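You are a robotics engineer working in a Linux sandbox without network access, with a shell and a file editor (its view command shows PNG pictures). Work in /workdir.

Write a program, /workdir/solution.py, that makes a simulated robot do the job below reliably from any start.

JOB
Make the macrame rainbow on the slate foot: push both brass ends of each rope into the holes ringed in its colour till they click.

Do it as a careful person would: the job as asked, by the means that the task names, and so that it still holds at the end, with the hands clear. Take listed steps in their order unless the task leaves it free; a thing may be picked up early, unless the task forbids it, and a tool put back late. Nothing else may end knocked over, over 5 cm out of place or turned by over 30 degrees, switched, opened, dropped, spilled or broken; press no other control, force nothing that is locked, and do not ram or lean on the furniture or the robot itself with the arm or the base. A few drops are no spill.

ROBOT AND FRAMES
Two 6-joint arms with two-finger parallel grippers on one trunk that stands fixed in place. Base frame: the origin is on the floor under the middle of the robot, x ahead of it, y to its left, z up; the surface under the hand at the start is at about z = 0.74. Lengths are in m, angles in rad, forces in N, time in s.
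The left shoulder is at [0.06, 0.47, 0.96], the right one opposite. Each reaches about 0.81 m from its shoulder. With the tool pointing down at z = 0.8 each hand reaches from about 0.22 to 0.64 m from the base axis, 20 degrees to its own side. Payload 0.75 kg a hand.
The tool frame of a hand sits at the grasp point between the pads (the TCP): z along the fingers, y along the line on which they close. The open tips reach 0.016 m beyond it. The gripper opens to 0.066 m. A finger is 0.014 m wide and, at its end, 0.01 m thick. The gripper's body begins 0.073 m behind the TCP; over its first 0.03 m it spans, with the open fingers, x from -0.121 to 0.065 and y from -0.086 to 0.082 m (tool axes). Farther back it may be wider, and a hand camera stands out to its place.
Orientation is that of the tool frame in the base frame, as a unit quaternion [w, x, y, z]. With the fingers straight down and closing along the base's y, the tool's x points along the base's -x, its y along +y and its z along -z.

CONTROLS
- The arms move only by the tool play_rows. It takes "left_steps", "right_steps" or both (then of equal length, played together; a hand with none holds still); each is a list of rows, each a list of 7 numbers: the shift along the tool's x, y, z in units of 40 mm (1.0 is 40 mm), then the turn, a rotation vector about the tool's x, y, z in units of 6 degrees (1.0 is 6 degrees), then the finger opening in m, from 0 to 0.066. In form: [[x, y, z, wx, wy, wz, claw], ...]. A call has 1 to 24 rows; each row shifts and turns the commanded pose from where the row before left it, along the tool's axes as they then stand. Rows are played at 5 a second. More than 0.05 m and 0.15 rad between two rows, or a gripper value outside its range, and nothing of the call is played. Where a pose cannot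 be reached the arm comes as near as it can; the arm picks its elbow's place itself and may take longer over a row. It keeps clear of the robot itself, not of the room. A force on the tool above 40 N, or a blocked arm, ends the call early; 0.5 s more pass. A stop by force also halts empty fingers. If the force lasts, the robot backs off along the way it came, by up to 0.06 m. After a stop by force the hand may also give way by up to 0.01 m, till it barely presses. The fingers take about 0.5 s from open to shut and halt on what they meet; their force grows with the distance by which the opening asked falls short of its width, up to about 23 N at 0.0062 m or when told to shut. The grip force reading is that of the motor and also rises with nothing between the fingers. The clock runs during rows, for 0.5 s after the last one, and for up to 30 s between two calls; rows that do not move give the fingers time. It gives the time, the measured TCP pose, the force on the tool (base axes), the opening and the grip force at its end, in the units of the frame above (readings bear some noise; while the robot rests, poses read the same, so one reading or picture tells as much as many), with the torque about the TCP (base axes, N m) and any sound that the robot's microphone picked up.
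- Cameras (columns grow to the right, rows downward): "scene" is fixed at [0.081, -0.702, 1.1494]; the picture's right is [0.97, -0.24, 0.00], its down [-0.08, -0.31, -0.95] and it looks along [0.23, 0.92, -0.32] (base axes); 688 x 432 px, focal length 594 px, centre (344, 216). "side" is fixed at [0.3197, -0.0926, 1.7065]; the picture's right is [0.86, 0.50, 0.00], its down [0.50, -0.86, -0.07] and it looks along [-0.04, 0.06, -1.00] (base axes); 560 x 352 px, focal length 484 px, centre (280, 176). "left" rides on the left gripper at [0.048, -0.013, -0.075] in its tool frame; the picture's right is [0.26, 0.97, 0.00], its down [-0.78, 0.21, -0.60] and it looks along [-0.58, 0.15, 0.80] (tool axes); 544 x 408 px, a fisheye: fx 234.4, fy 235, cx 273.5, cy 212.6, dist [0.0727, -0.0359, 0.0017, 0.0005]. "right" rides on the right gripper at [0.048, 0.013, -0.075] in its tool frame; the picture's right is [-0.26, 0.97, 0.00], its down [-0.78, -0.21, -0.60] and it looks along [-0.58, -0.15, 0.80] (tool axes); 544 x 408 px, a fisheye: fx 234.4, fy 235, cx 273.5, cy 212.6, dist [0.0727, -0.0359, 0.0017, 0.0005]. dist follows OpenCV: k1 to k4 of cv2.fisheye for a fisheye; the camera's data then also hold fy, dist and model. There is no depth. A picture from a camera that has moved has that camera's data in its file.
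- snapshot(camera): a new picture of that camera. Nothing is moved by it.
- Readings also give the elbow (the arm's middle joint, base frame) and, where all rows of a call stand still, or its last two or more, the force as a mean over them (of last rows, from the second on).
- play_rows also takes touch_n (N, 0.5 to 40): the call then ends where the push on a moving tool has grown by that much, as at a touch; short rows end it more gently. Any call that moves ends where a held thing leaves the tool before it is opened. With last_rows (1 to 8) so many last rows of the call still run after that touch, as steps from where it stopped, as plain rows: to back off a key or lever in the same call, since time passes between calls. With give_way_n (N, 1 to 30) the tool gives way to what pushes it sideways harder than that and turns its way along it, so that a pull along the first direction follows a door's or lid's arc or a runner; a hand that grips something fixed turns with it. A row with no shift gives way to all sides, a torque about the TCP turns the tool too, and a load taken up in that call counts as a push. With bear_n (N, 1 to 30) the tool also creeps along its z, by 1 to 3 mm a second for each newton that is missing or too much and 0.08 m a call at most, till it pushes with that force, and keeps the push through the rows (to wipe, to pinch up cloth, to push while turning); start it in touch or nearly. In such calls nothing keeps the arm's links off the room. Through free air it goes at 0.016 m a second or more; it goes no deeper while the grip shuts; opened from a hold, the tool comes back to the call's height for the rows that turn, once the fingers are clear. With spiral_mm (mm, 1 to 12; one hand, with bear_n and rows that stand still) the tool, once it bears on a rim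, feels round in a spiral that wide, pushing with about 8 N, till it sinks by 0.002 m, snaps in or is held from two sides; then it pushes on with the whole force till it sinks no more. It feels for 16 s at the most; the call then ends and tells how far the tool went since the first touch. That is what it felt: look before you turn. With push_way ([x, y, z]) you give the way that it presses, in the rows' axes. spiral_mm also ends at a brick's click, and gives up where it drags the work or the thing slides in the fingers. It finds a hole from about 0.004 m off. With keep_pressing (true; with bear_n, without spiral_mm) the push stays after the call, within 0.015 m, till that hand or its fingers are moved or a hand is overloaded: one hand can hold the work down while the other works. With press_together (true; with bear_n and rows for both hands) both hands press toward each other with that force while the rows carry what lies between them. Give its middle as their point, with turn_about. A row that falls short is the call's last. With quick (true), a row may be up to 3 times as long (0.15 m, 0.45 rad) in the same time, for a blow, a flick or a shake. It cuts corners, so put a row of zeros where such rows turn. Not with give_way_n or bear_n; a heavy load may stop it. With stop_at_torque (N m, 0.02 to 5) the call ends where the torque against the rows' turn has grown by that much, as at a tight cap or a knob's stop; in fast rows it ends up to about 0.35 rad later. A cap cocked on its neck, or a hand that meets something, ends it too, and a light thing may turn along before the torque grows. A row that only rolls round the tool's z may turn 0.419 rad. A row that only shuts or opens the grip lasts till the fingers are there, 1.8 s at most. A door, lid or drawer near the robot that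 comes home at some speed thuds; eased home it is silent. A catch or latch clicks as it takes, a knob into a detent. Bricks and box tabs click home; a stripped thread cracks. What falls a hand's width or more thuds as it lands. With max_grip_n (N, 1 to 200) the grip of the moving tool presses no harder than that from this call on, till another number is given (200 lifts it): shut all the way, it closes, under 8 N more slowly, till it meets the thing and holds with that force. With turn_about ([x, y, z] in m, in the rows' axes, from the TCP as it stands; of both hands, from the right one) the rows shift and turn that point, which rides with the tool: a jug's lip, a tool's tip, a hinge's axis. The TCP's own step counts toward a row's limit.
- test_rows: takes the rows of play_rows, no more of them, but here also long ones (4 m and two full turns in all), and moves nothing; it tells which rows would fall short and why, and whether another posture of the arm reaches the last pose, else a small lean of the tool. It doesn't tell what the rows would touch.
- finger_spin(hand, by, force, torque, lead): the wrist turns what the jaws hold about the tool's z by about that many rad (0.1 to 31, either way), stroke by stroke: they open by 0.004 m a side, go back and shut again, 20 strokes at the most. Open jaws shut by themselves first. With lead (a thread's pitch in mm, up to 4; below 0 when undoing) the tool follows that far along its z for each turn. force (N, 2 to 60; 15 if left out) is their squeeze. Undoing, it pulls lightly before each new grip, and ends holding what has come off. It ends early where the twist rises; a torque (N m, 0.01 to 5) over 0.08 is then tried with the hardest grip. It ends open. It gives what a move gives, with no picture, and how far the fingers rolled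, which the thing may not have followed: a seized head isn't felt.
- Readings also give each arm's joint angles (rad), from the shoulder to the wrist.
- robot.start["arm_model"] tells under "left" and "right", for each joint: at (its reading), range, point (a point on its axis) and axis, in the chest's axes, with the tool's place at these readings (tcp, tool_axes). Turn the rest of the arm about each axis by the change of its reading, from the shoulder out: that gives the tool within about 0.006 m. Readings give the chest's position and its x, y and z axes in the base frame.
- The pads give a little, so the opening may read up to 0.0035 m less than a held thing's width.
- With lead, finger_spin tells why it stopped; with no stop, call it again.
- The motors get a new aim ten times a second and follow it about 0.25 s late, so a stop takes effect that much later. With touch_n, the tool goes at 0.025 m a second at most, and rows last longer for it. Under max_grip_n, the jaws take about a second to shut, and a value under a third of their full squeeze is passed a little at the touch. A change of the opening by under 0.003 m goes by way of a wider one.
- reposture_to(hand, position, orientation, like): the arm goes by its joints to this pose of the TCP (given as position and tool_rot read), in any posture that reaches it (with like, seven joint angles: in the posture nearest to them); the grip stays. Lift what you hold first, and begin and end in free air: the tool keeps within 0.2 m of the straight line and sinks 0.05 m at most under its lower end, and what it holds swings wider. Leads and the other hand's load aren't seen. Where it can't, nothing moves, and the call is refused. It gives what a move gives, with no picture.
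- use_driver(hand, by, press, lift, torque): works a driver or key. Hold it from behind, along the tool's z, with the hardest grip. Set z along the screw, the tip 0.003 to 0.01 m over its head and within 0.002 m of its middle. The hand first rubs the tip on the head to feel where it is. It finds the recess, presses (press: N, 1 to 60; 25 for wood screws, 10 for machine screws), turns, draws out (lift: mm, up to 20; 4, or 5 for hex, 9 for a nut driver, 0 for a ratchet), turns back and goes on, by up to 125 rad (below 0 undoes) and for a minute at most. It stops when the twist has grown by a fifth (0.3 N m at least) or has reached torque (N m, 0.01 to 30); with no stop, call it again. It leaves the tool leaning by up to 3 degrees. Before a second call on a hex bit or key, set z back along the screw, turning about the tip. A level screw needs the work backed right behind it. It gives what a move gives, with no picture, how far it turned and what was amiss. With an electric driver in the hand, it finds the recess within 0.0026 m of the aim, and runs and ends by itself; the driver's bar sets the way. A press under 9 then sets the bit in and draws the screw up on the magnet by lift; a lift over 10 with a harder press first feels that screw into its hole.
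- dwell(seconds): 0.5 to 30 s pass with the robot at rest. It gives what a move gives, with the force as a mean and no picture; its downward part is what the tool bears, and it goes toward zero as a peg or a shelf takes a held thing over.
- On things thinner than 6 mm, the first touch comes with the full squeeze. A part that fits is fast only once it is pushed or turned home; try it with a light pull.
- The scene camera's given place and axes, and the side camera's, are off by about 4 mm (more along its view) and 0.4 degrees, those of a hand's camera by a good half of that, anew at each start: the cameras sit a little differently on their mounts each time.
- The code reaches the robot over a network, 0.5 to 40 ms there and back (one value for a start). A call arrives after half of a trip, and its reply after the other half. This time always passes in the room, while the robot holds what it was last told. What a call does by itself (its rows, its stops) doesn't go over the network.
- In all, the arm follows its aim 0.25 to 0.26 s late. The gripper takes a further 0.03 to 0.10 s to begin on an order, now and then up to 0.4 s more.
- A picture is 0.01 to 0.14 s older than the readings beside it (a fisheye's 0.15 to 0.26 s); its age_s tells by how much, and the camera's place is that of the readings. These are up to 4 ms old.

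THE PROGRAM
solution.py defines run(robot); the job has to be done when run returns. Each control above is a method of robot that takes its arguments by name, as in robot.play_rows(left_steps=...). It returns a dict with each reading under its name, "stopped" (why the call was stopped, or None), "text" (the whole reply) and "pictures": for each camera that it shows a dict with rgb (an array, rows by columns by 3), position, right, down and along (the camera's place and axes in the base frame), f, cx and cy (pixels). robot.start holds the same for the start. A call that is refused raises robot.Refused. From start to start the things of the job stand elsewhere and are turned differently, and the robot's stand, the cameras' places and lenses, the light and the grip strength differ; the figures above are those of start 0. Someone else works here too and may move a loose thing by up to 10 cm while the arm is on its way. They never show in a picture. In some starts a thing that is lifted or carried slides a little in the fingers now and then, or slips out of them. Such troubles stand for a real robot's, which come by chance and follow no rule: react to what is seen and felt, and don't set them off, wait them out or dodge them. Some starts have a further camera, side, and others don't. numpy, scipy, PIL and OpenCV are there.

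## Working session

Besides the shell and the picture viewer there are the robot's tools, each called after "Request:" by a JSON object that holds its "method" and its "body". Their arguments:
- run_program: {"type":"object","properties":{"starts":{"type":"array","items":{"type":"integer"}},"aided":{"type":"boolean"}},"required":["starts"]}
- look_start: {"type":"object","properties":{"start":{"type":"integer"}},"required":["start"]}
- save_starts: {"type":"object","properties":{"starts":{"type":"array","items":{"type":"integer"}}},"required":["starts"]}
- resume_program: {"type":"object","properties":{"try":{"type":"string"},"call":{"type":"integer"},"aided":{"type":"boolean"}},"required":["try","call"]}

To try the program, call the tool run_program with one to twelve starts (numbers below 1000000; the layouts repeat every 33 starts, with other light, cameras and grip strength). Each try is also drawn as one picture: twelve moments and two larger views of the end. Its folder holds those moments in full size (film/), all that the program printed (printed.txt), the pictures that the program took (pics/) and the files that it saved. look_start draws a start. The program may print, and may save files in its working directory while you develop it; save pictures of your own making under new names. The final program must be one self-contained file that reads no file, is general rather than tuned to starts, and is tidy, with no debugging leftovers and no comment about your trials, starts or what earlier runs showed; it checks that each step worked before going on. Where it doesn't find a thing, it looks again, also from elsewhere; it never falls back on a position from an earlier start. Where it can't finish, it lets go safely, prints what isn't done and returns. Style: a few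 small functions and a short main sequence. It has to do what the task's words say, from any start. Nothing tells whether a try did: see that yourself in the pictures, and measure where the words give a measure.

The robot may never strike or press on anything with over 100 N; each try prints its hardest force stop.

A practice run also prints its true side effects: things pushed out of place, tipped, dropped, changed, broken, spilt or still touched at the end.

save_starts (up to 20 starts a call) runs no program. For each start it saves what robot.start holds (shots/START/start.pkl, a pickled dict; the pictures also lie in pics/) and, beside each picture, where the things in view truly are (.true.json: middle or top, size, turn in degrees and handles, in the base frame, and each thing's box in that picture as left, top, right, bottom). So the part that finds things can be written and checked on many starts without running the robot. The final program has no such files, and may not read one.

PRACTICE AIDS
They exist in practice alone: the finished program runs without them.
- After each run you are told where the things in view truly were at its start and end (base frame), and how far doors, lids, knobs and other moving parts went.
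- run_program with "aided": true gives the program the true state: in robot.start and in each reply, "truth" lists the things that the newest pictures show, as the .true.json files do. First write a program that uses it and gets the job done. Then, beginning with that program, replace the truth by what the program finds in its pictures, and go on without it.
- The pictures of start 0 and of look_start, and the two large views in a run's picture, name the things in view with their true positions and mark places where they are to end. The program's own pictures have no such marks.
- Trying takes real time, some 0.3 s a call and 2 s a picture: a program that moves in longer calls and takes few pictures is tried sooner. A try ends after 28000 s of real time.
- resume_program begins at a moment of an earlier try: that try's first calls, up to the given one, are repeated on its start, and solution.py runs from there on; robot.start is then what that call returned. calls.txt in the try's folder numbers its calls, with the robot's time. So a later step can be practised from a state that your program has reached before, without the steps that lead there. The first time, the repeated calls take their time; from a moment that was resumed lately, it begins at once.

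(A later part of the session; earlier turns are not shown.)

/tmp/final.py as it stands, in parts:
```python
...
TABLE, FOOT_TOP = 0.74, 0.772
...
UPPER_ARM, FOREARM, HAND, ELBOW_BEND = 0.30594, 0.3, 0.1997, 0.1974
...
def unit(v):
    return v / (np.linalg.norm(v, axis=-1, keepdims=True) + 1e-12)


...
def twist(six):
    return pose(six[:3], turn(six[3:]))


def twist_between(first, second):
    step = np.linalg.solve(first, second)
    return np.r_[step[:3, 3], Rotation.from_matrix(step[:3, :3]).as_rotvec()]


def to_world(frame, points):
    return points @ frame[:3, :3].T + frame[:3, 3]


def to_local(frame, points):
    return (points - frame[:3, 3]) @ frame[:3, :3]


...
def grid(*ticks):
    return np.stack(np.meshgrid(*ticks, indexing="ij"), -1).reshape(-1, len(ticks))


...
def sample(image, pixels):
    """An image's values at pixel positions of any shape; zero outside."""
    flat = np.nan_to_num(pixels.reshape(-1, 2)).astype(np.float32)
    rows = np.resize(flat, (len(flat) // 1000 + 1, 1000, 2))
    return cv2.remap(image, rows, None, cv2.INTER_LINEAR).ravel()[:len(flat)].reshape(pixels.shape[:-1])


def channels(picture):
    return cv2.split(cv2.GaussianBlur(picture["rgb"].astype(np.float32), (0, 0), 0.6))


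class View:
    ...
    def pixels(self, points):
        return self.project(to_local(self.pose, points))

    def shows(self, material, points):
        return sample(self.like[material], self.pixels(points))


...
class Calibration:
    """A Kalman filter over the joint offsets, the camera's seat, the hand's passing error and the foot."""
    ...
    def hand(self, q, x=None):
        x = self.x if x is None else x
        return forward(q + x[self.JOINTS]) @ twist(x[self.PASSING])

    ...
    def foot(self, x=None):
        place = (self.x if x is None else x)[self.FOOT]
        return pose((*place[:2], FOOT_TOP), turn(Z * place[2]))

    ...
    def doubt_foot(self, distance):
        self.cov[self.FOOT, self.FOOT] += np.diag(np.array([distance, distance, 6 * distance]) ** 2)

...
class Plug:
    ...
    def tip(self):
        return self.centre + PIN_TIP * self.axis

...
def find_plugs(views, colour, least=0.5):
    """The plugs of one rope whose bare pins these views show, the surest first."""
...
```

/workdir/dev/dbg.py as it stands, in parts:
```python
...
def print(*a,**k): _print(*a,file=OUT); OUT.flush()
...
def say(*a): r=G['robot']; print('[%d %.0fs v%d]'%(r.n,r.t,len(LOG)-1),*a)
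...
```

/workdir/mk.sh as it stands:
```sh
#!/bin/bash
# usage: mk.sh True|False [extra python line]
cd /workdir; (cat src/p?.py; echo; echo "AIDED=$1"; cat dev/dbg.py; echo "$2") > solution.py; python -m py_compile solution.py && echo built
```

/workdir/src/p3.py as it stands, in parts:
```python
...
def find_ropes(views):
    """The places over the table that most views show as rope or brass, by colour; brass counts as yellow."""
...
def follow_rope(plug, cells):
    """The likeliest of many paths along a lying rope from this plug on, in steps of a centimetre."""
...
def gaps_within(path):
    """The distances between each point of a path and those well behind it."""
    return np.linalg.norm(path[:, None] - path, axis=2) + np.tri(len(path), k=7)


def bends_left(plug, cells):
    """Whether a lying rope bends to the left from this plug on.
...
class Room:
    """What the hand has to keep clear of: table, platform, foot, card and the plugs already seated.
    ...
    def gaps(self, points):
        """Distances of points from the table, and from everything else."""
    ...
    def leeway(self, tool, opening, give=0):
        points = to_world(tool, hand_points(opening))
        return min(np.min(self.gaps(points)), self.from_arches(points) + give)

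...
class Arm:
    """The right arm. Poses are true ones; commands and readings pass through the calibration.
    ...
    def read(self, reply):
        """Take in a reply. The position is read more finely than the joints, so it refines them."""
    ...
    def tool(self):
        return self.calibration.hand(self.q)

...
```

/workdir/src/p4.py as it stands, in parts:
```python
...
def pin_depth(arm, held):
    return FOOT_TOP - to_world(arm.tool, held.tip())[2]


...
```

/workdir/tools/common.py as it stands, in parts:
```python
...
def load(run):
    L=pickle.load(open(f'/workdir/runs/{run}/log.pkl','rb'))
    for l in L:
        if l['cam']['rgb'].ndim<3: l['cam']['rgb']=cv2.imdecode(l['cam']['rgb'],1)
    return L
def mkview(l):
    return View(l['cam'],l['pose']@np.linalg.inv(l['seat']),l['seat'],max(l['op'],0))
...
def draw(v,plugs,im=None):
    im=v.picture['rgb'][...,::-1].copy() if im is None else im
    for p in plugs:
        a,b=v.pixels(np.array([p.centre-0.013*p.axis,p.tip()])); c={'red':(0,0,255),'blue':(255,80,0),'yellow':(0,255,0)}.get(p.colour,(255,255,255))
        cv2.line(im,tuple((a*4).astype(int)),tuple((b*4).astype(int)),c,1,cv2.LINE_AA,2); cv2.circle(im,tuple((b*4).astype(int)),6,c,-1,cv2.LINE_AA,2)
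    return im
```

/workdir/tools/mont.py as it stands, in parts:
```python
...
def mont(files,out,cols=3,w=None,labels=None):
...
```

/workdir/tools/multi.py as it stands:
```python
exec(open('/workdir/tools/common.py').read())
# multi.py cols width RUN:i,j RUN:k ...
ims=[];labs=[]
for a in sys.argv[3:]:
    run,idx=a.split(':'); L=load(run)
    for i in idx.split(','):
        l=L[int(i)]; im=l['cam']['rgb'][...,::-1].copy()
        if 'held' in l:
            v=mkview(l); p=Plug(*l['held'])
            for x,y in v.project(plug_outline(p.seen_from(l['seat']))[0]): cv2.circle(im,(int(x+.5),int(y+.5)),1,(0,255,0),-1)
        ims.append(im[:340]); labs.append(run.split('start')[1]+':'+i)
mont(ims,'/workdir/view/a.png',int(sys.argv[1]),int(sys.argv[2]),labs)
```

```bash
cd /workdir; cat > /tmp/a.py <<'EOF'
exec(open('/workdir/tools/common.py').read())
L=load('054_start257')
for i in range(47,67):
    l=L[i]; P=[t for t in l['truth'] or [] if 'red rope brass' in t['name']]
    print(i,l['call'],l['fn'][-2:],[(t['centre'],t['tilt']) for t in P],[ (t['centre'],t['yaw'],t.get('tilt')) for t in l['truth'] if 'slate' in t['name'] or 'card' in t['name']])
L=load('054_start253')
for i in range(33,42):
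    l=L[i]
    print(i,l['call'],l['fn'][-2:],[ (t['centre'],t['yaw']) for t in l['truth'] if 'slate' in t['name']], l['tool'][:3,3], l['tool'][:3,2])
EOF
python /tmp/a.py; sed -n 180,200p runs/054_start253/calls.txt | cut -c1-260; python tools/multi.py 3 420 054_start257:49,52,55,58,61,64
```

```text
47 241 ['g', 'check_hold'] [([0.488, -0.185, 0.778], 1), ([0.409, -0.121, 0.754], 48)] [([0.491, -0.093, 0.756], -92.0, 0), ([0.407, 0.17, 0.803], -111.0, 0)]
48 249 ['g', 'check_hold'] [([0.488, -0.185, 0.778], 1), ([0.493, -0.001, 0.811], 2)] [([0.491, -0.093, 0.756], -92.0, 0), ([0.407, 0.17, 0.803], -111.0, 0)]
49 252 ['g', 'check_hold'] [([0.488, -0.185, 0.778], 1), ([0.492, -0.003, 0.795], 1)] [([0.491, -0.093, 0.756], -92.0, 0), ([0.407, 0.17, 0.803], -111.0, 0)]
50 275 ['views_of', 'view_of'] [([0.489, -0.185, 0.778], 2), ([0.489, -0.002, 0.783], 2)] [([0.489, -0.094, 0.756], -90.0, 0), ([0.407, 0.17, 0.803], -111.0, 0)]
51 278 ['views_of', 'view_of'] [([0.489, -0.185, 0.778], 2), ([0.489, -0.002, 0.783], 2)] [([0.489, -0.094, 0.756], -90.0, 0), ([0.407, 0.17, 0.803], -111.0, 0)]
52 282 ['g', 'press_again'] [([0.489, -0.185, 0.778], 2), ([0.489, -0.002, 0.783], 2)] [([0.489, -0.094, 0.756], -90.0, 0), ([0.407, 0.17, 0.803], -111.0, 0)]
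53 305 ['views_of', 'view_of'] [([0.489, -0.186, 0.778], 2), ([0.485, -0.003, 0.782], 2)] [([0.487, -0.095, 0.756], -89.0, 0), ([0.407, 0.17, 0.803], -111.0, 0)]
54 308 ['views_of', 'view_of'] [([0.489, -0.186, 0.778], 2), ([0.485, -0.003, 0.782], 2)] [([0.487, -0.095, 0.756], -89.0, 0), ([0.407, 0.17, 0.803], -111.0, 0)]
55 311 ['g', 'press_again'] [([0.489, -0.186, 0.778], 2), ([0.485, -0.003, 0.782], 2)] [([0.487, -0.095, 0.756], -89.0, 0), ([0.407, 0.17, 0.803], -111.0, 0)]
56 334 ['views_of', 'view_of'] [([0.489, -0.186, 0.778], 2), ([0.482, -0.003, 0.782], 2)] [([0.485, -0.095, 0.756], -88.0, 0), ([0.407, 0.17, 0.803], -111.0, 0)]
57 337 ['views_of', 'view_of'] [([0.489, -0.186, 0.778], 2), ([0.482, -0.003, 0.782], 2)] [([0.485, -0.095, 0.756], -88.0, 0), ([0.407, 0.17, 0.803], -111.0, 0)]
58 341 ['g', 'press_again'] [([0.489, -0.186, 0.778], 2), ([0.482, -0.003, 0.782], 2)] [([0.485, -0.095, 0.756], -88.0, 0), ([0.407, 0.17, 0.803], -111.0, 0)]
59 364 ['views_of', 'view_of'] [([0.489, -0.187, 0.778], 2), ([0.477, -0.004, 0.782], 2)] [([0.483, -0.096, 0.756], -86.0, 0), ([0.407, 0.17, 0.803], -111.0, 0)]
60 367 ['views_of', 'view_of'] [([0.489, -0.187, 0.778], 2), ([0.477, -0.004, 0.782], 2)] [([0.483, -0.096, 0.756], -86.0, 0), ([0.407, 0.17, 0.803], -111.0, 0)]
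61 371 ['g', 'press_again'] [([0.489, -0.187, 0.778], 2), ([0.477, -0.004, 0.782], 2)] [([0.483, -0.096, 0.756], -86.0, 0), ([0.407, 0.17, 0.803], -111.0, 0)]
62 394 ['views_of', 'view_of'] [([0.489, -0.187, 0.778], 2), ([0.473, -0.005, 0.782], 2)] [([0.481, -0.096, 0.756], -85.0, 0), ([0.407, 0.17, 0.803], -111.0, 0)]
63 397 ['views_of', 'view_of'] [([0.489, -0.187, 0.778], 2), ([0.473, -0.005, 0.782], 2)] [([0.481, -0.096, 0.756], -85.0, 0), ([0.407, 0.17, 0.803], -111.0, 0)]
64 400 ['g', 'press_again'] [([0.489, -0.187, 0.778], 2), ([0.473, -0.005, 0.782], 2)] [([0.481, -0.096, 0.756], -85.0, 0), ([0.407, 0.17, 0.803], -111.0, 0)]
65 421 ['views_of', 'view_of'] [([0.489, -0.188, 0.778], 2), ([0.471, -0.006, 0.779], 3)] [([0.48, -0.097, 0.756], -84.0, 0), ([0.407, 0.17, 0.803], -111.0, 0)]
66 424 ['views_of', 'view_of'] [([0.489, -0.188, 0.778], 2), ([0.471, -0.006, 0.779], 3)] [([0.48, -0.097, 0.756], -84.0, 0), ([0.407, 0.17, 0.803], -111.0, 0)]
33 158 ['g', 'check_hold'] [([0.462, -0.123, 0.756], -93.0)] [ 0.377 -0.097  0.773] [ 0.32   0.699 -0.639]
34 168 ['g', 'check_hold'] [([0.462, -0.123, 0.756], -93.0)] [ 0.444 -0.209  0.824] [ 0.971 -0.05  -0.236]
35 171 ['g', 'check_hold'] [([0.462, -0.123, 0.756], -93.0)] [ 0.441 -0.211  0.81 ] [ 0.983 -0.057 -0.172]
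36 199 ['views_of', 'view_of'] [([0.467, -0.089, 0.756], -101.0)] [ 0.286 -0.019  1.039] [ 0.011 -0.003 -1.   ]
37 202 ['views_of', 'view_of'] [([0.467, -0.089, 0.756], -101.0)] [ 0.281 -0.168  1.043] [ 0.009  0.013 -1.   ]
38 205 ['views_of', 'view_of'] [([0.467, -0.089, 0.756], -101.0)] [ 0.283 -0.32   1.043] [-0.001  0.004 -1.   ]
39 208 ['views_of', 'view_of'] [([0.467, -0.089, 0.756], -101.0)] [ 0.243 -0.059  0.901] [ 0.169  0.281 -0.945]
40 211 ['views_of', 'view_of'] [([0.467, -0.089, 0.756], -101.0)] [ 0.346 -0.019  0.895] [-0.321  0.003 -0.947]
41 214 ['views_of', 'view_of'] [([0.467, -0.089, 0.756], -101.0)] [0.272 0.014 0.904] [-0.011 -0.141 -0.99 ]
180 211.8 s play_rows
181 212.5 s reposture_to
182 214.0 s play_rows
183 214.8 s reposture_to
184 216.1 s play_rows
185 218.2 s play_rows
186 219.1 s play_rows
187 219.8 s reposture_to
188 220.5 s reposture_to
189 221.7 s play_rows
190 222.6 s play_rows
191 223.3 s reposture_to
192 224.4 s play_rows
193 225.3 s play_rows
194 226.0 s reposture_to
195 227.9 s reposture_to
196 229.8 s reposture_to
197 231.6 s reposture_to
198 232.3 s play_rows
199 232.3 s snapshot
200 234.0 s reposture_to
```

View /workdir/view/a.png

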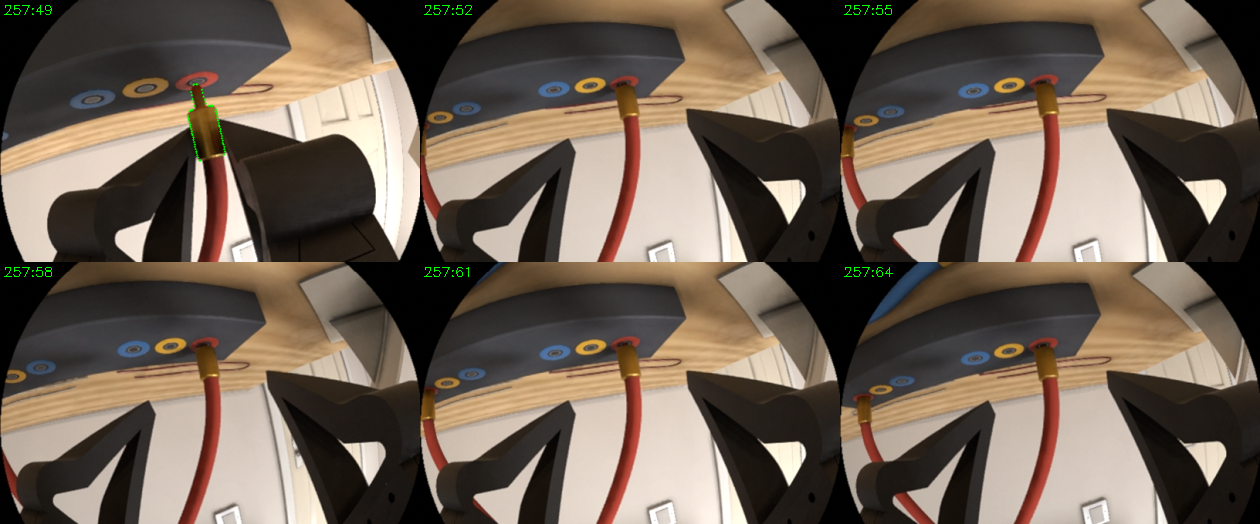

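```bash
cd /workdir; cat > solution.py <<'EOF'
def run(robot):
    s=robot.start
    print({k:s[k] for k in ('right_position','right_tool_rot','right_joint angles','right_opening','right_elbow')})
EOF
cat > /tmp/b.py <<'EOF'
exec(open('/workdir/tools/common.py').read())
L=load('054_start241'); idx=L[40]['survey']; print(idx)
views=[mkview(L[i]) for i in idx]
ropes=find_ropes(views); plugs=find_plugs(views,'yellow',0.5)[:2]
ims=[]
for v in views:
    im=draw(v,plugs)
    for p,c in zip(plugs,((0,0,255),(255,0,0))):
        path=follow_rope(p,ropes['yellow'])
        for x,y in v.pixels(np.c_[path,np.full(len(path),TABLE+0.01)]): cv2.circle(im,(int(x),int(y)),1,c,-1)
    c=v.pixels(np.array([[0.285,-0.05,0.75]]))[0].astype(int); x0=np.clip(c[0]-110,0,324); y0=np.clip(c[1]-110,0,188)
    ims.append(im[y0:y0+220,x0:x0+220])
mont(ims,'/workdir/view/a.png',3,440,[str(i) for i in idx])
for plug in plugs:
    cells=ropes['yellow']; path = follow_rope(plug, cells); gaps = gaps_within(path)
    legs = list(np.unravel_index(gaps.argmin(), gaps.shape))
    ways = np.c_[unit(np.gradient(path, axis=0)[legs]), [0, 0]]
    print(plug.centre,plug.axis,gaps.min(),legs,abs(np.cross(*ways)[2]),bends_left(plug,cells))
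    patch = np.r_[path[legs].mean(0), TABLE + 0.02] + grid(*[np.linspace(-0.007, 0.007, 8)] * 2, [0])
    roughness = np.zeros(2)
    for view in views:
        brightness = channels(view.picture)[0]
        ahead, behind = (sample(brightness, view.pixels(patch + step * ways[:, None])) for step in (0.002, -0.002))
        r=abs(ahead - behind) @ view.shows(plug.colour, patch); roughness+=r; print('  ',r)
    print(roughness,roughness[0]/roughness[1])
print([(t['name'],t['centre'],t.get('tilt')) for t in L[40]['truth'] if 'yellow' in t['name']])
EOF
python /tmp/b.py
```

```text
[35, 36, 37, 38, 39, 40]
[0.281 0.006 0.748] [-0.328  0.945 -0.004] 0.00364812438123876 [np.int64(5), np.int64(26)] 0.740226618319527 False
   [ 858.078 1471.182]
   [1237.647 1567.182]
   [1733.621 1456.089]
   [1543.162 1785.967]
   [ 453.693 1957.411]
   [ 622.982 1836.011]
[ 6449.184 10073.842] 0.6401910488510173
[0.298 0.011 0.748] [-0.498  0.867 -0.013] 0.0015647169412499242 [np.int64(4), np.int64(26)] 0.7885252542680431 True
   [1322.427 1036.653]
   [1353.661 1372.665]
   [1301.596 2041.882]
   [1540.931 1784.828]
   [1759.203  760.583]
   [1582.729  752.651]
[8860.547 7749.262] 1.143405307647041
[('yellow rope', [0.326, -0.053, 0.755], None), ('yellow rope brass end', [0.28, 0.014, 0.748], 89), ('yellow rope brass end', [0.296, 0.019, 0.748], 90)]
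```

Request:
{"method": "resume_program", "body": {"try": "054_start253", "call": 194, "aided": true}}

```text
start 253: the program ran to its end; ended at 226 s after 0 calls; force stops 0; side effects: none; picture: runs/055_start253/film.png
truly, at the start (base frame, m): blue rope middle [0.354, -0.084, 0.747]; blue rope brass end middle [0.337, -0.023, 0.748], turned -4.0 degrees; blue rope brass end middle [0.377, -0.025, 0.748], turned 178.0 degrees; yellow rope middle [0.276, -0.045, 0.747]; yellow rope brass end middle [0.246, 0.037, 0.748], turned -3.0 degrees; yellow rope brass end middle [0.286, 0.037, 0.748], turned -178.0 degrees; red rope middle [0.214, -0.156, 0.747]; red rope brass end middle [0.194, -0.052, 0.748], turned 2.0 degrees; red rope brass end middle [0.234, -0.052, 0.748], turned 180.0 degrees; slate rainbow foot middle [0.462, -0.122, 0.756], turned -94.0 degrees; rainbow picture card middle [0.455, 0.177, 0.803], turned -110.0 degrees; white cord middle [0.616, -0.238, 0.741]; maroon cord middle [0.616, 0.048, 0.741]
truly, at the end (base frame, m): blue rope middle [0.36, -0.082, 0.747]; blue rope brass end middle [0.335, -0.024, 0.748], turned 4.0 degrees; blue rope brass end middle [0.379, -0.02, 0.748], turned -178.0 degrees; yellow rope middle [0.282, -0.043, 0.747]; yellow rope brass end middle [0.246, 0.036, 0.748], turned 5.0 degrees; yellow rope brass end middle [0.286, 0.038, 0.748], turned -174.0 degrees; red rope middle [0.484, -0.112, 0.864]; red rope brass end middle [0.422, -0.216, 0.781], turned 7.0 degrees; red rope brass end middle [0.467, -0.031, 0.778], turned -3.0 degrees; slate rainbow foot middle [0.462, -0.123, 0.756], turned -93.0 degrees; white cord middle [0.616, -0.238, 0.741]; maroon cord middle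 [0.616, 0.048, 0.741]; rainbow picture card middle [0.455, 0.177, 0.803], turned -110.0 degrees
{'right_position': [0.402, -0.199, 0.8134], 'right_tool_rot': [0.657, 0.012, 0.754, 0.004], 'right_joint angles': [1.086, 0.764, 0.0, 2.182, 1.129, -1.346, -0.157], 'right_opening': 0.0271, 'right_elbow': [0.1773, -0.2476, 1.1347]}
```

View /workdir/view/a.png

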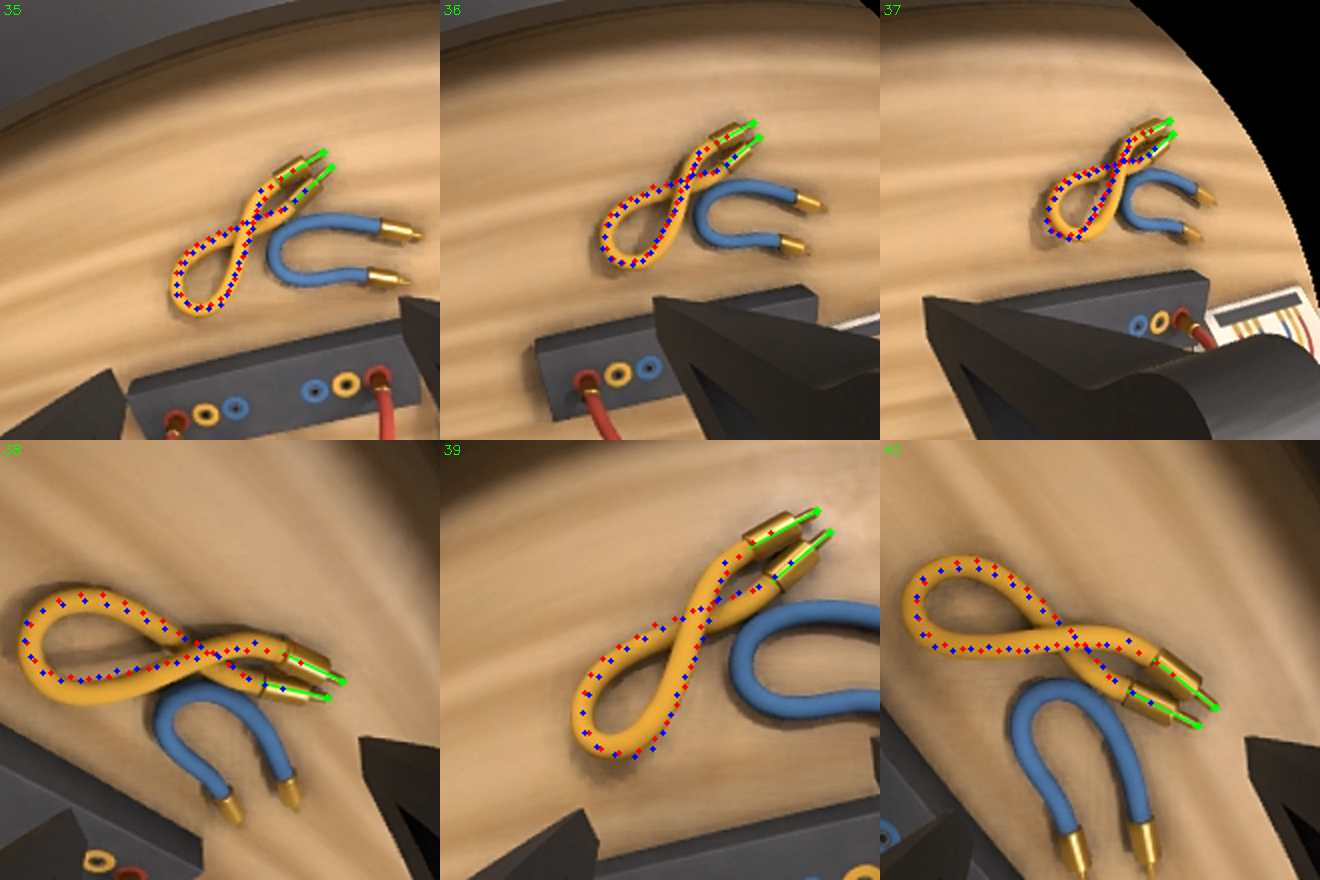

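```bash
cd /workdir; sed -n '/^class Calibration/,$p' src/p1.py; sed -n 1,75p src/p1.py
```

```text
class Calibration:
    """A Kalman filter over the joint offsets, the camera's seat, the hand's passing error and the foot."""
    JOINTS, SEAT, PASSING, FOOT = slice(0, 6), slice(6, 12), slice(12, 18), slice(18, 21)
    PASSING_SPREAD = np.repeat([0.0012, 0.006], 3)

    def __init__(self, mount):
        self.mount, self.x, self.q = mount, np.zeros(21), np.zeros(6)
        self.cov = np.diag(np.r_[[0.03] * 6, [0.0023] * 3, [0.003] * 3, self.PASSING_SPREAD, [1] * 3] ** 2)

    def hand(self, q, x=None):
        x = self.x if x is None else x
        return forward(q + x[self.JOINTS]) @ twist(x[self.PASSING])

    def seat(self, x=None):
        return self.mount @ twist((self.x if x is None else x)[self.SEAT])

    def foot(self, x=None):
        place = (self.x if x is None else x)[self.FOOT]
        return pose((*place[:2], FOOT_TOP), turn(Z * place[2]))

    def joints_for(self, tool, wrist):
        q = inverse(tool @ np.linalg.inv(twist(self.x[self.PASSING])), wrist)
        return None if q is None else q - self.x[self.JOINTS]

    def bring(self, q, point, place):
        """These joints with shoulder and elbow moved so that a point of the hand comes to a place, or None."""
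        def miss(at):
            return to_world(self.hand(at), point) - place

        q = np.clip(q, JOINT_LOW + 0.1, JOINT_HIGH - 0.1)
        for _ in range(5):
            q = q - np.r_[np.linalg.solve(slopes(miss, q)[:, :3], miss(q)), 0, 0, 0]
        return q if np.linalg.norm(miss(q)) < 0.002 and within_limits(q) and q[2] > ELBOW_BEND + 0.2 else None

    def seat_known(self):
        return np.trace(self.cov[6:9, 6:9]) < 0.0012 ** 2

    def foot_known(self):
        return self.cov[18, 18] < 0.5

    def moved_to(self, q):
        """The passing error is forgotten as the arm moves."""
        keep = np.ones(21)
        keep[self.PASSING] = np.exp(-0.05 - np.linalg.norm(q - self.q))
        self.x, self.cov, self.q = self.x * keep, self.cov * np.outer(keep, keep), q
        self.cov[self.PASSING, self.PASSING] += np.diag((1 - keep[self.PASSING] ** 2) * self.PASSING_SPREAD ** 2)

    def doubt_foot(self, distance):
        self.cov[self.FOOT, self.FOOT] += np.diag(np.array([distance, distance, 6 * distance]) ** 2)

    def place_foot(self, place):
        self.x[self.FOOT] = place
        self.cov[self.FOOT, :] = self.cov[:, self.FOOT] = 0
        self.doubt_foot(0.03)

    def learn(self, view, camera, points, materials, slack):
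        """Update from the outline of a thing, camera(x) being the camera's pose in that thing's frame."""
        expected = camera(self.x)
        jacobian = slopes(lambda x: twist_between(expected, camera(x)), self.x)
        prior = jacobian @ self.cov @ jacobian.T
        widest = 8 + 300 * np.sqrt(np.trace(prior[:3, :3])) / np.linalg.norm(expected[:3, 3])
        shift, posterior, fits = fit_outline(
            view, lambda x: to_local(expected @ twist(x), points), materials, prior, widest)
        if fits.sum() >= 25 and np.sum(fits & (materials != "slate")) >= 10:
            gain = self.cov @ jacobian.T @ np.linalg.inv(prior)
            for _ in range(2):
                self.x = self.x + gain @ twist_between(camera(self.x), expected @ twist(shift))
            self.cov = self.cov - (1 - slack) * gain @ (prior - posterior) @ gain.T
        view.pose = self.hand(self.q) @ self.seat()
        return fits

    def sight_fingers(self, view):
        points = fingertip_outline()
        self.learn(view, self.seat, points, np.full(points.shape[1], "finger"), 0.02)

    def sight_foot(self, view):
        """Returns how many of the 120 points on the six rings fit the picture."""
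        def camera(x):
            return np.linalg.solve(self.foot(x), self.hand(self.q, x) @ self.seat(x))

        return self.learn(view, camera, *foot_outline(camera(self.x)[:3, 3]), 0)[:120].sum()

    def track_foot(self, view):
        """Sight the foot, and search the whole picture for it if few of its rings are where they were."""
        fitting = self.sight_foot(view) if self.foot_known() else 0
        place, match = search_foot(view) if fitting < 45 else (None, 0)
        if match > 0.15:
            afresh = copy.deepcopy(self)
            afresh.place_foot(place)
            if afresh.sight_foot(view) > max(fitting + 20, 45):
                self.x, self.cov = afresh.x, afresh.cov
        view.pose = self.hand(self.q) @ self.seat()
"""Plug the three ropes of a macrame rainbow into its slate foot, outermost first.

The right hand does the work, guided by its own camera. Every sight of the foot also
calibrates the arm, whose readings alone are too coarse for a 6 mm pin.
"""
import collections
import contextlib
import copy
import functools

import cv2
import numpy as np
from scipy.sparse.csgraph import connected_components
from scipy.spatial import cKDTree
from scipy.spatial.transform import Rotation

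# The work. The foot's frame lies in the middle of its top, with y along the row of holes.
TABLE, FOOT_TOP = 0.74, 0.772
FOOT_HALF = np.array([0.0375, 0.13, 0.016])
HOLE_OFFSET = {"red": 0.092, "yellow": 0.064, "blue": 0.036}
ROPE_LENGTH = {"red": 0.37, "yellow": 0.3, "blue": 0.19}
RING_RADIUS = 0.012
# A plug is placed by the middle of its ferrule and the direction of its pin.
FERRULE_RADIUS, FERRULE_HALF, PIN_RADIUS, PIN_TIP = 0.0075, 0.013, 0.003, 0.027

# The right arm.
SHOULDER = np.array([0.06, -0.47, 0.96])
UPPER_ARM, FOREARM, HAND, ELBOW_BEND = 0.30594, 0.3, 0.1997, 0.1974
JOINT_LOW = np.array([-3.054, -1.815, 0.035, -3.054, -1.833, -3.054])
JOINT_HIGH = np.array([3.054, 1.222, 3.107, 3.054, 2.199, 3.054])
FINGER_TIP, WIDE_OPEN = 0.0165, 0.066
FINGER_COLOUR = np.array([47.3, 42.6, 38.8])
PLATFORM, PLATFORM_HALF = np.array([-0.1, 0, 0.807]), np.array([0.275, 0.8, 0.043])  # the arms stand on it
X, Y, Z = np.eye(3)


# ---------------------------------------------------------------- geometry

def unit(v):
    return v / (np.linalg.norm(v, axis=-1, keepdims=True) + 1e-12)


def pose(position=(0, 0, 0), axes=np.eye(3)):
    result = np.eye(4)
    result[:3, :3], result[:3, 3] = axes, position
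    return result


def turn(vector):
    return cv2.Rodrigues(np.asarray(vector, float))[0]


def twist(six):
    return pose(six[:3], turn(six[3:]))


def twist_between(first, second):
    step = np.linalg.solve(first, second)
    return np.r_[step[:3, 3], Rotation.from_matrix(step[:3, :3]).as_rotvec()]


def to_world(frame, points):
    return points @ frame[:3, :3].T + frame[:3, 3]


def to_local(frame, points):
    return (points - frame[:3, 3]) @ frame[:3, :3]


def leaning(heading, tilt):
    """Tool axes with the fingers tilted from straight down towards a heading, camera below."""
    return turn(Z * heading) @ turn(Y * (np.pi - tilt))


def grid(*ticks):
```

```bash
cd /workdir; cat > /tmp/c.py <<'EOF'
exec(open('/workdir/tools/common.py').read())
L=load('054_start253'); l=L[35]
class R: pass
arm=Arm.__new__(Arm); mount=l['seat']@np.linalg.inv(twist(l['x'][6:12]))
arm.calibration=Calibration(mount); arm.calibration.x=l['x'].copy(); arm.room=Room(arm.calibration); arm.room.card=l['card']; arm.room.seated['red']={1,-1}
print('q35',l['q'], 'tool',l['tool'][:3,3])
arm.q=np.array([1.086, 0.764, 2.182, 1.129, -1.346, -0.157]); arm.width=arm.opening=0.027
print(arm.tool[:3,3],arm.tool[:3,2], 'wrist pt',to_world(arm.tool,-HAND*Z))
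goal=L[36]['tool']; print(L[36]['q'])
route=arm.route(goal,np.sign(L[36]['q'][4]))
stops=[arm.q,*route]
for a,b in zip(stops,stops[1:]):
    print('leg',a,b)
    for q in np.linspace(a,b,7):
        t=arm.calibration.hand(q); print('   ',to_local(arm.calibration.foot(),t[:3,3]),t[:3,2],'%.3f'%arm.room.leeway(t,0.027))
EOF
python /tmp/c.py; python - <<'EOF'
import glob
for f in sorted(glob.glob('/workdir/runs/054_start253/film/*')): print(f)
EOF
grep -l "meet the robot" runs/0[345]*/trace.txt | tr '\n' ' '; grep -h "meet the robot" runs/03[3-6]*/trace.txt | cut -c1-200
```

```text
q35 [ 0.991  0.772  2.124  1.026 -1.308 -0.202] tool [ 0.441 -0.211  0.81 ]
[ 0.406 -0.213  0.808] [ 0.981 -0.077 -0.178] wrist pt [ 0.21  -0.198  0.843]
[ 1.128  0.56   0.833 -0.07   1.729  1.131]
leg [ 1.086  0.764  2.182  1.129 -1.346 -0.157] [ 1.128  0.559  0.831 -0.078  1.728  1.129]
    [-0.046 -0.096  0.036] [ 0.981 -0.077 -0.178] -0.005
    [-0.052  0.04   0.015] [ 0.842  0.302 -0.447] 0.000
    [-0.094  0.15   0.039] [ 0.544  0.601 -0.586] 0.013
    [-0.145  0.205  0.083] [ 0.216  0.687 -0.694] 0.043
    [-0.179  0.204  0.134] [ 0.     0.562 -0.827] 0.097
    [-0.185  0.161  0.192] [-0.046  0.305 -0.951] 0.137
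    [-0.178  0.09   0.267] [ 0.011 -0.003 -1.   ] 0.191
/workdir/runs/054_start253/film/00_0s.png
/workdir/runs/054_start253/film/01_23s.png
/workdir/runs/054_start253/film/02_58s.png
/workdir/runs/054_start253/film/03_82s.png
/workdir/runs/054_start253/film/04_106s.png
/workdir/runs/054_start253/film/05_134s.png
/workdir/runs/054_start253/film/06_181s.png
/workdir/runs/054_start253/film/07_224s.png
/workdir/runs/054_start253/film/08_279s.png
/workdir/runs/054_start253/film/09_344s.png
/workdir/runs/054_start253/film/10_449s.png
/workdir/runs/054_start253/film/11_549s.png
runs/033_start34/trace.txt runs/033_start49/trace.txt runs/054_start253/trace.txt    [82 87.7 play_rows] {'right hand out of reach, approached as far as the arm can': "row 5 (row 5: the arm would meet the robot's body; short by 0.006 m and 0.0 rad)"}
   [117 126.5 play_rows] {'right hand out of reach, approached as far as the arm can': "row 7 (row 7: the arm would meet the robot's body; short by 0.006 m and 0.0 rad)"}
   [258 305.5 play_rows] {'right hand out of reach, approached as far as the arm can': "row 7 (row 7: the arm would meet the robot's body; short by 0.003 m and 0.0 rad)"}
   [293 344.4 play_rows] {'right hand out of reach, approached as far as the arm can': "row 6 (row 6: the arm would meet the robot's body; short by 0.004 m and 0.0 rad)"}
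   [333 389.2 play_rows] {'right hand out of reach, approached as far as the arm can': "row 4 (row 4: the arm would meet the robot's body; short by 0.003 m and 0.0 rad)"}
   [390 450.0 play_rows] {'right hand out of reach, approached as far as the arm can': "row 5 (row 5: the arm would meet the robot's body; short by 0.006 m and 0.0 rad)"}
```

```bash
cd /workdir; cat > dev/jam3.py <<'EOF'

class H:
    def __init__(s,robot,c,ang):
        s.r=robot; s.Refused=robot.Refused; s.start={**robot.start,'pictures':robot.snapshot(camera='right')['pictures']}; s.reposture_to=robot.reposture_to; s.snapshot=robot.snapshot
        s.arm=Arm(s); s.arm.opening=0; s.held=Plug(np.array(c)/1000,np.array([np.sin(np.radians(ang)),0,np.cos(np.radians(ang))])); s.entry=s.arm.tool; s.out=np.cross(s.held.axis,Y); s.tag=''; s.f0=None
        s.show('start',robot.start)
    def show(s,tag,r):
        a=s.arm; p=to_world(a.tool,s.held.centre); T=s.r.snapshot(camera='right')['truth']
        P=sorted([t for t in T if 'brass' in t['name'] and t['tilt']<20 and t['centre'][2]>0.775],key=lambda t:np.linalg.norm(t['centre']-p))
        F=[t for t in T if 'slate' in t['name']]
        d=to_local(s.entry,p)-s.held.centre; rot=np.degrees(twist_between(s.entry,a.tool)[3:])
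        print('%s z%d t%d xy%d,%d d%.1f/%.1f/%.1f r%.1f/%.1f F%s%s'%(tag,round(P[0]['centre'][2]*1000),P[0]['tilt'],*np.round(np.array(P[0]['centre'][:2])*1000),1000*d@s.out,1000*d[1],1000*d@s.held.axis,rot[1],rot@s.out,np.round(r['right_ft_force']).astype(int).tolist(),' SNAP' if 'snap' in str(r.get('heard')) else '')+(' STOP' if r.get('stopped') else ''))
    def play_rows(s,**k):
        r=s.r.play_rows(**k); s.arm.read(r); s.show('%s%s'%(s.tag,k.get('bear_n','mv')),r); return r
    def bear(s,force,rows=None,lean=0,give=1,pivot=0.006):
        if s.arm.clicked: return
        way=unit(s.held.axis-lean*s.out); k=dict(give_way_n=give) if give else {}
        s.play_rows(right_steps=np.array(rows if rows is not None else [[0]*7]*4,float).tolist(),bear_n=force,push_way=way.tolist(),turn_about=(s.held.tip()-pivot*s.held.axis).tolist(),**k)
    def tilt(s,a,b,n=3):
        "rows that tip by a degrees about y and b about the outward axis"
        return [[0,0,0,*((a*Y+b*s.out)/n/6),0]]*n+[[0]*7]
def run(robot):
    script(robot)
EOF
cat > jam3.sh <<'EOF'
#!/bin/bash
cd /workdir; (cat src/p?.py dev/jam3.py; echo "def script(robot):"; echo "$1" | sed 's/^/    /') > solution.py; python -m py_compile solution.py
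EOF
chmod +x jam3.sh; ./jam3.sh "h=H(robot,(2.9,0,13.6),59.5)
press(h.arm,h.held)
for a,b in ((2,0),(-4,0),(2,2),(0,-4),(0,2),(4,0),(-8,0),(4,4),(0,-8)):
    h.tag='w%d,%d:'%(a,b); h.bear(20,h.tilt(a,b),give=0)"
```

```text
(no output)
```

Request:
{"method": "resume_program", "body": {"try": "054_start257", "call": 256, "aided": true}}

```text
start 257: the program ran to its end; ended at 335 s after 22 calls; force stops 0; side effects: rb foot is still touched; picture: runs/056_start257/film.png
truly, at the start (base frame, m): blue rope middle [0.348, -0.103, 0.747]; blue rope brass end middle [0.344, -0.04, 0.748], turned -16.0 degrees; blue rope brass end middle [0.383, -0.05, 0.748], turned 166.0 degrees; yellow rope middle [0.291, -0.245, 0.747]; yellow rope brass end middle [0.277, -0.163, 0.753], turned 85.0 degrees; yellow rope brass end middle [0.315, -0.163, 0.748], turned -180.0 degrees; red rope middle [0.258, -0.072, 0.747]; red rope brass end middle [0.188, 0.01, 0.748], turned 34.0 degrees; red rope brass end middle [0.223, 0.03, 0.748], turned -151.0 degrees; rainbow picture card middle [0.407, 0.17, 0.803], turned -111.0 degrees; slate rainbow foot middle [0.493, -0.093, 0.756], turned -91.0 degrees; white cord middle [0.616, -0.238, 0.741]; maroon cord middle [0.616, 0.048, 0.741]
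truly, at the end (base frame, m): blue rope middle [0.388, -0.11, 0.747]; blue rope brass end middle [0.341, -0.065, 0.748], turned -154.0 degrees; blue rope brass end middle [0.386, -0.045, 0.748], turned -158.0 degrees; yellow rope middle [0.326, -0.372, 0.747]; yellow rope brass end middle [0.331, -0.273, 0.748], turned 161.0 degrees; yellow rope brass end middle [0.423, -0.349, 0.748], turned 118.0 degrees; red rope middle [0.488, -0.114, 0.844]; red rope brass end middle [0.488, -0.185, 0.778], turned -1.0 degrees; red rope brass end middle [0.404, -0.124, 0.753], turned -39.0 degrees; slate rainbow foot middle [0.491, -0.093, 0.756], turned -92.0 degrees; maroon cord middle [0.616, 0.048, 0.741]; rainbow picture card middle [0.407, 0.17, 0.803], turned -111.0 degrees; white cord middle [0.616, -0.238, 0.741]
start z778 t1 xy488,-185 d-0.0/0.0/-0.0 r-0.0/-0.0 F[0, -1, 2]
4 z778 t1 xy488,-185 d-1.1/0.1/9.9 r0.0/-0.2 F[2, 0, 3]
w2,0:20 z778 t1 xy488,-185 d6.2/1.3/11.3 r-0.4/0.1 F[-4, -6, 14]
w-4,0:20 z778 t1 xy488,-185 d9.7/1.0/11.8 r-5.4/0.2 F[1, -2, 17]
w2,2:20 z778 t1 xy488,-185 d10.9/6.8/11.9 r-4.6/1.8 F[-4, -3, 21]
w0,-4:20 z778 t1 xy488,-185 d13.2/7.1/11.7 r-4.5/-1.3 F[-3, -6, 22]
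w0,2:20 z778 t1 xy488,-185 d15.0/10.9/11.6 r-5.4/0.7 F[0, 1, 21]
w4,0:20 z778 t1 xy488,-185 d16.7/11.7/11.3 r-1.9/0.2 F[-3, -5, 24]
w-8,0:20 z778 t1 xy488,-185 d17.2/9.6/11.9 r-9.6/1.0 F[3, 4, 21]
w4,4:20 z778 t1 xy488,-185 d18.3/11.6/11.6 r-7.1/3.8 F[-3, -3, 25]
w0,-8:20 z778 t1 xy488,-185 d18.1/10.2/11.6 r-6.1/-2.9 F[-5, -7, 28]
```

```bash
cd /workdir; cat > dev/presslog.py <<'EOF'

PL=[]
def bear_logged(arm,held,start,tag,rows,force,lean=None,give=1):
    outward=np.cross(held.axis,Y)
    drift = (to_local(start, to_world(arm.tool, held.centre)) - held.centre) @ outward
    if lean is None: lean=np.clip(0.2 + drift / 0.006, -0.2, 0.6)
    way = unit(held.axis - lean * outward)
    r=arm.read(arm.robot.r.play_rows(right_steps=np.array(rows,float).tolist(), bear_n=force, push_way=way.tolist(),turn_about=(held.tip()-0.006*held.axis*(tag!='p')).tolist(),**(dict(give_way_n=give) if give else {})))
    arm.robot.n+=1
    note(arm,held,start,'%s%d l%.2f'%(tag,force,lean),r)
    return r["stopped"] or arm.clicked or arm.width < 0.0125
def note(arm,held,start,tag,r):
    s=arm.robot.r.snapshot(camera='right'); arm.robot.n+=1; T=s['truth']; p=to_world(arm.tool,held.centre); out=np.cross(held.axis,Y)
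    P=sorted([t for t in T if 'brass' in t['name']],key=lambda t:np.linalg.norm(t['centre']-p))[0]; F=[t for t in T if 'slate' in t['name']]
    d=to_local(start,p)-held.centre; rot=np.degrees(twist_between(start,arm.tool)[3:])
    cam=dict(s['pictures']['right']); cam['rgb']=cv2.imencode('.png',cv2.transform(np.ascontiguousarray(cam['rgb']),np.diag(arm.gains)))[1]
    PL.append(dict(tag=tag,cam=cam,q=arm.q,x=arm.calibration.x.copy(),cov=arm.calibration.cov.copy(),mount=arm.calibration.mount,held=(held.centre,held.axis),truth=T,r={k:v for k,v in r.items() if k.startswith('right')},width=arm.width,command=arm.command))
    print('   PRESS %s z%d t%d foot%s d%.1f/%.1f/%.1f r%.1f/%.1f F%s T%s%s'%(tag,round(P['centre'][2]*1000),P['tilt'],F and (F[0]['centre'][:2],F[0]['yaw'],F[0]['tilt']),1000*d@out,1000*d[1],1000*d@held.axis,rot[1],rot@out,np.round(r['right_ft_force']).astype(int).tolist(),r['right_ft_torque'],' SNAP' if 'snap' in str(r.get('heard')) else ''))
    pickle.dump(PL,open('press.pkl','wb'))
def press(arm,held):
    start=arm.tool; out=np.cross(held.axis,Y); still=[[0]*7]*4
    note(arm,held,start,'start',G['last'])
    def go():
        for force in (4,8,12,15,18,21):
            if bear_logged(arm,held,start,'p',still,force): return
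        at=np.zeros(3)
        for radius in (2,4):
            for k in range(4):
                to=radius*(np.cos(k*np.pi/2)*Y+np.sin(k*np.pi/2)*out)
                rows=[[0,0,0,*((to-at)/3/6),0]]*3+[[0]*7]; at=to
                if bear_logged(arm,held,start,'rock%d.%d:'%(radius,k),rows,21): return
        if bear_logged(arm,held,start,'back',[[0,0,0,*(-at/3/6),0]]*3+[[0]*7],21): return
    go(); arm.calibration.doubt_foot(0.002)
    say('press',arm.clicked,'depth %.1f'%(1000*pin_depth(arm,held)))
_read2=Arm.read
def read2(s,r): G['last']=r; return _read2(s,r)
Arm.read=read2
EOF
./mk.sh True "G['max']=8
$(cat dev/presslog.py)
G['stop']=lambda n: n=='inspect' and len(G['arm'].room.seated['red'])==2"
```

```text
built
```

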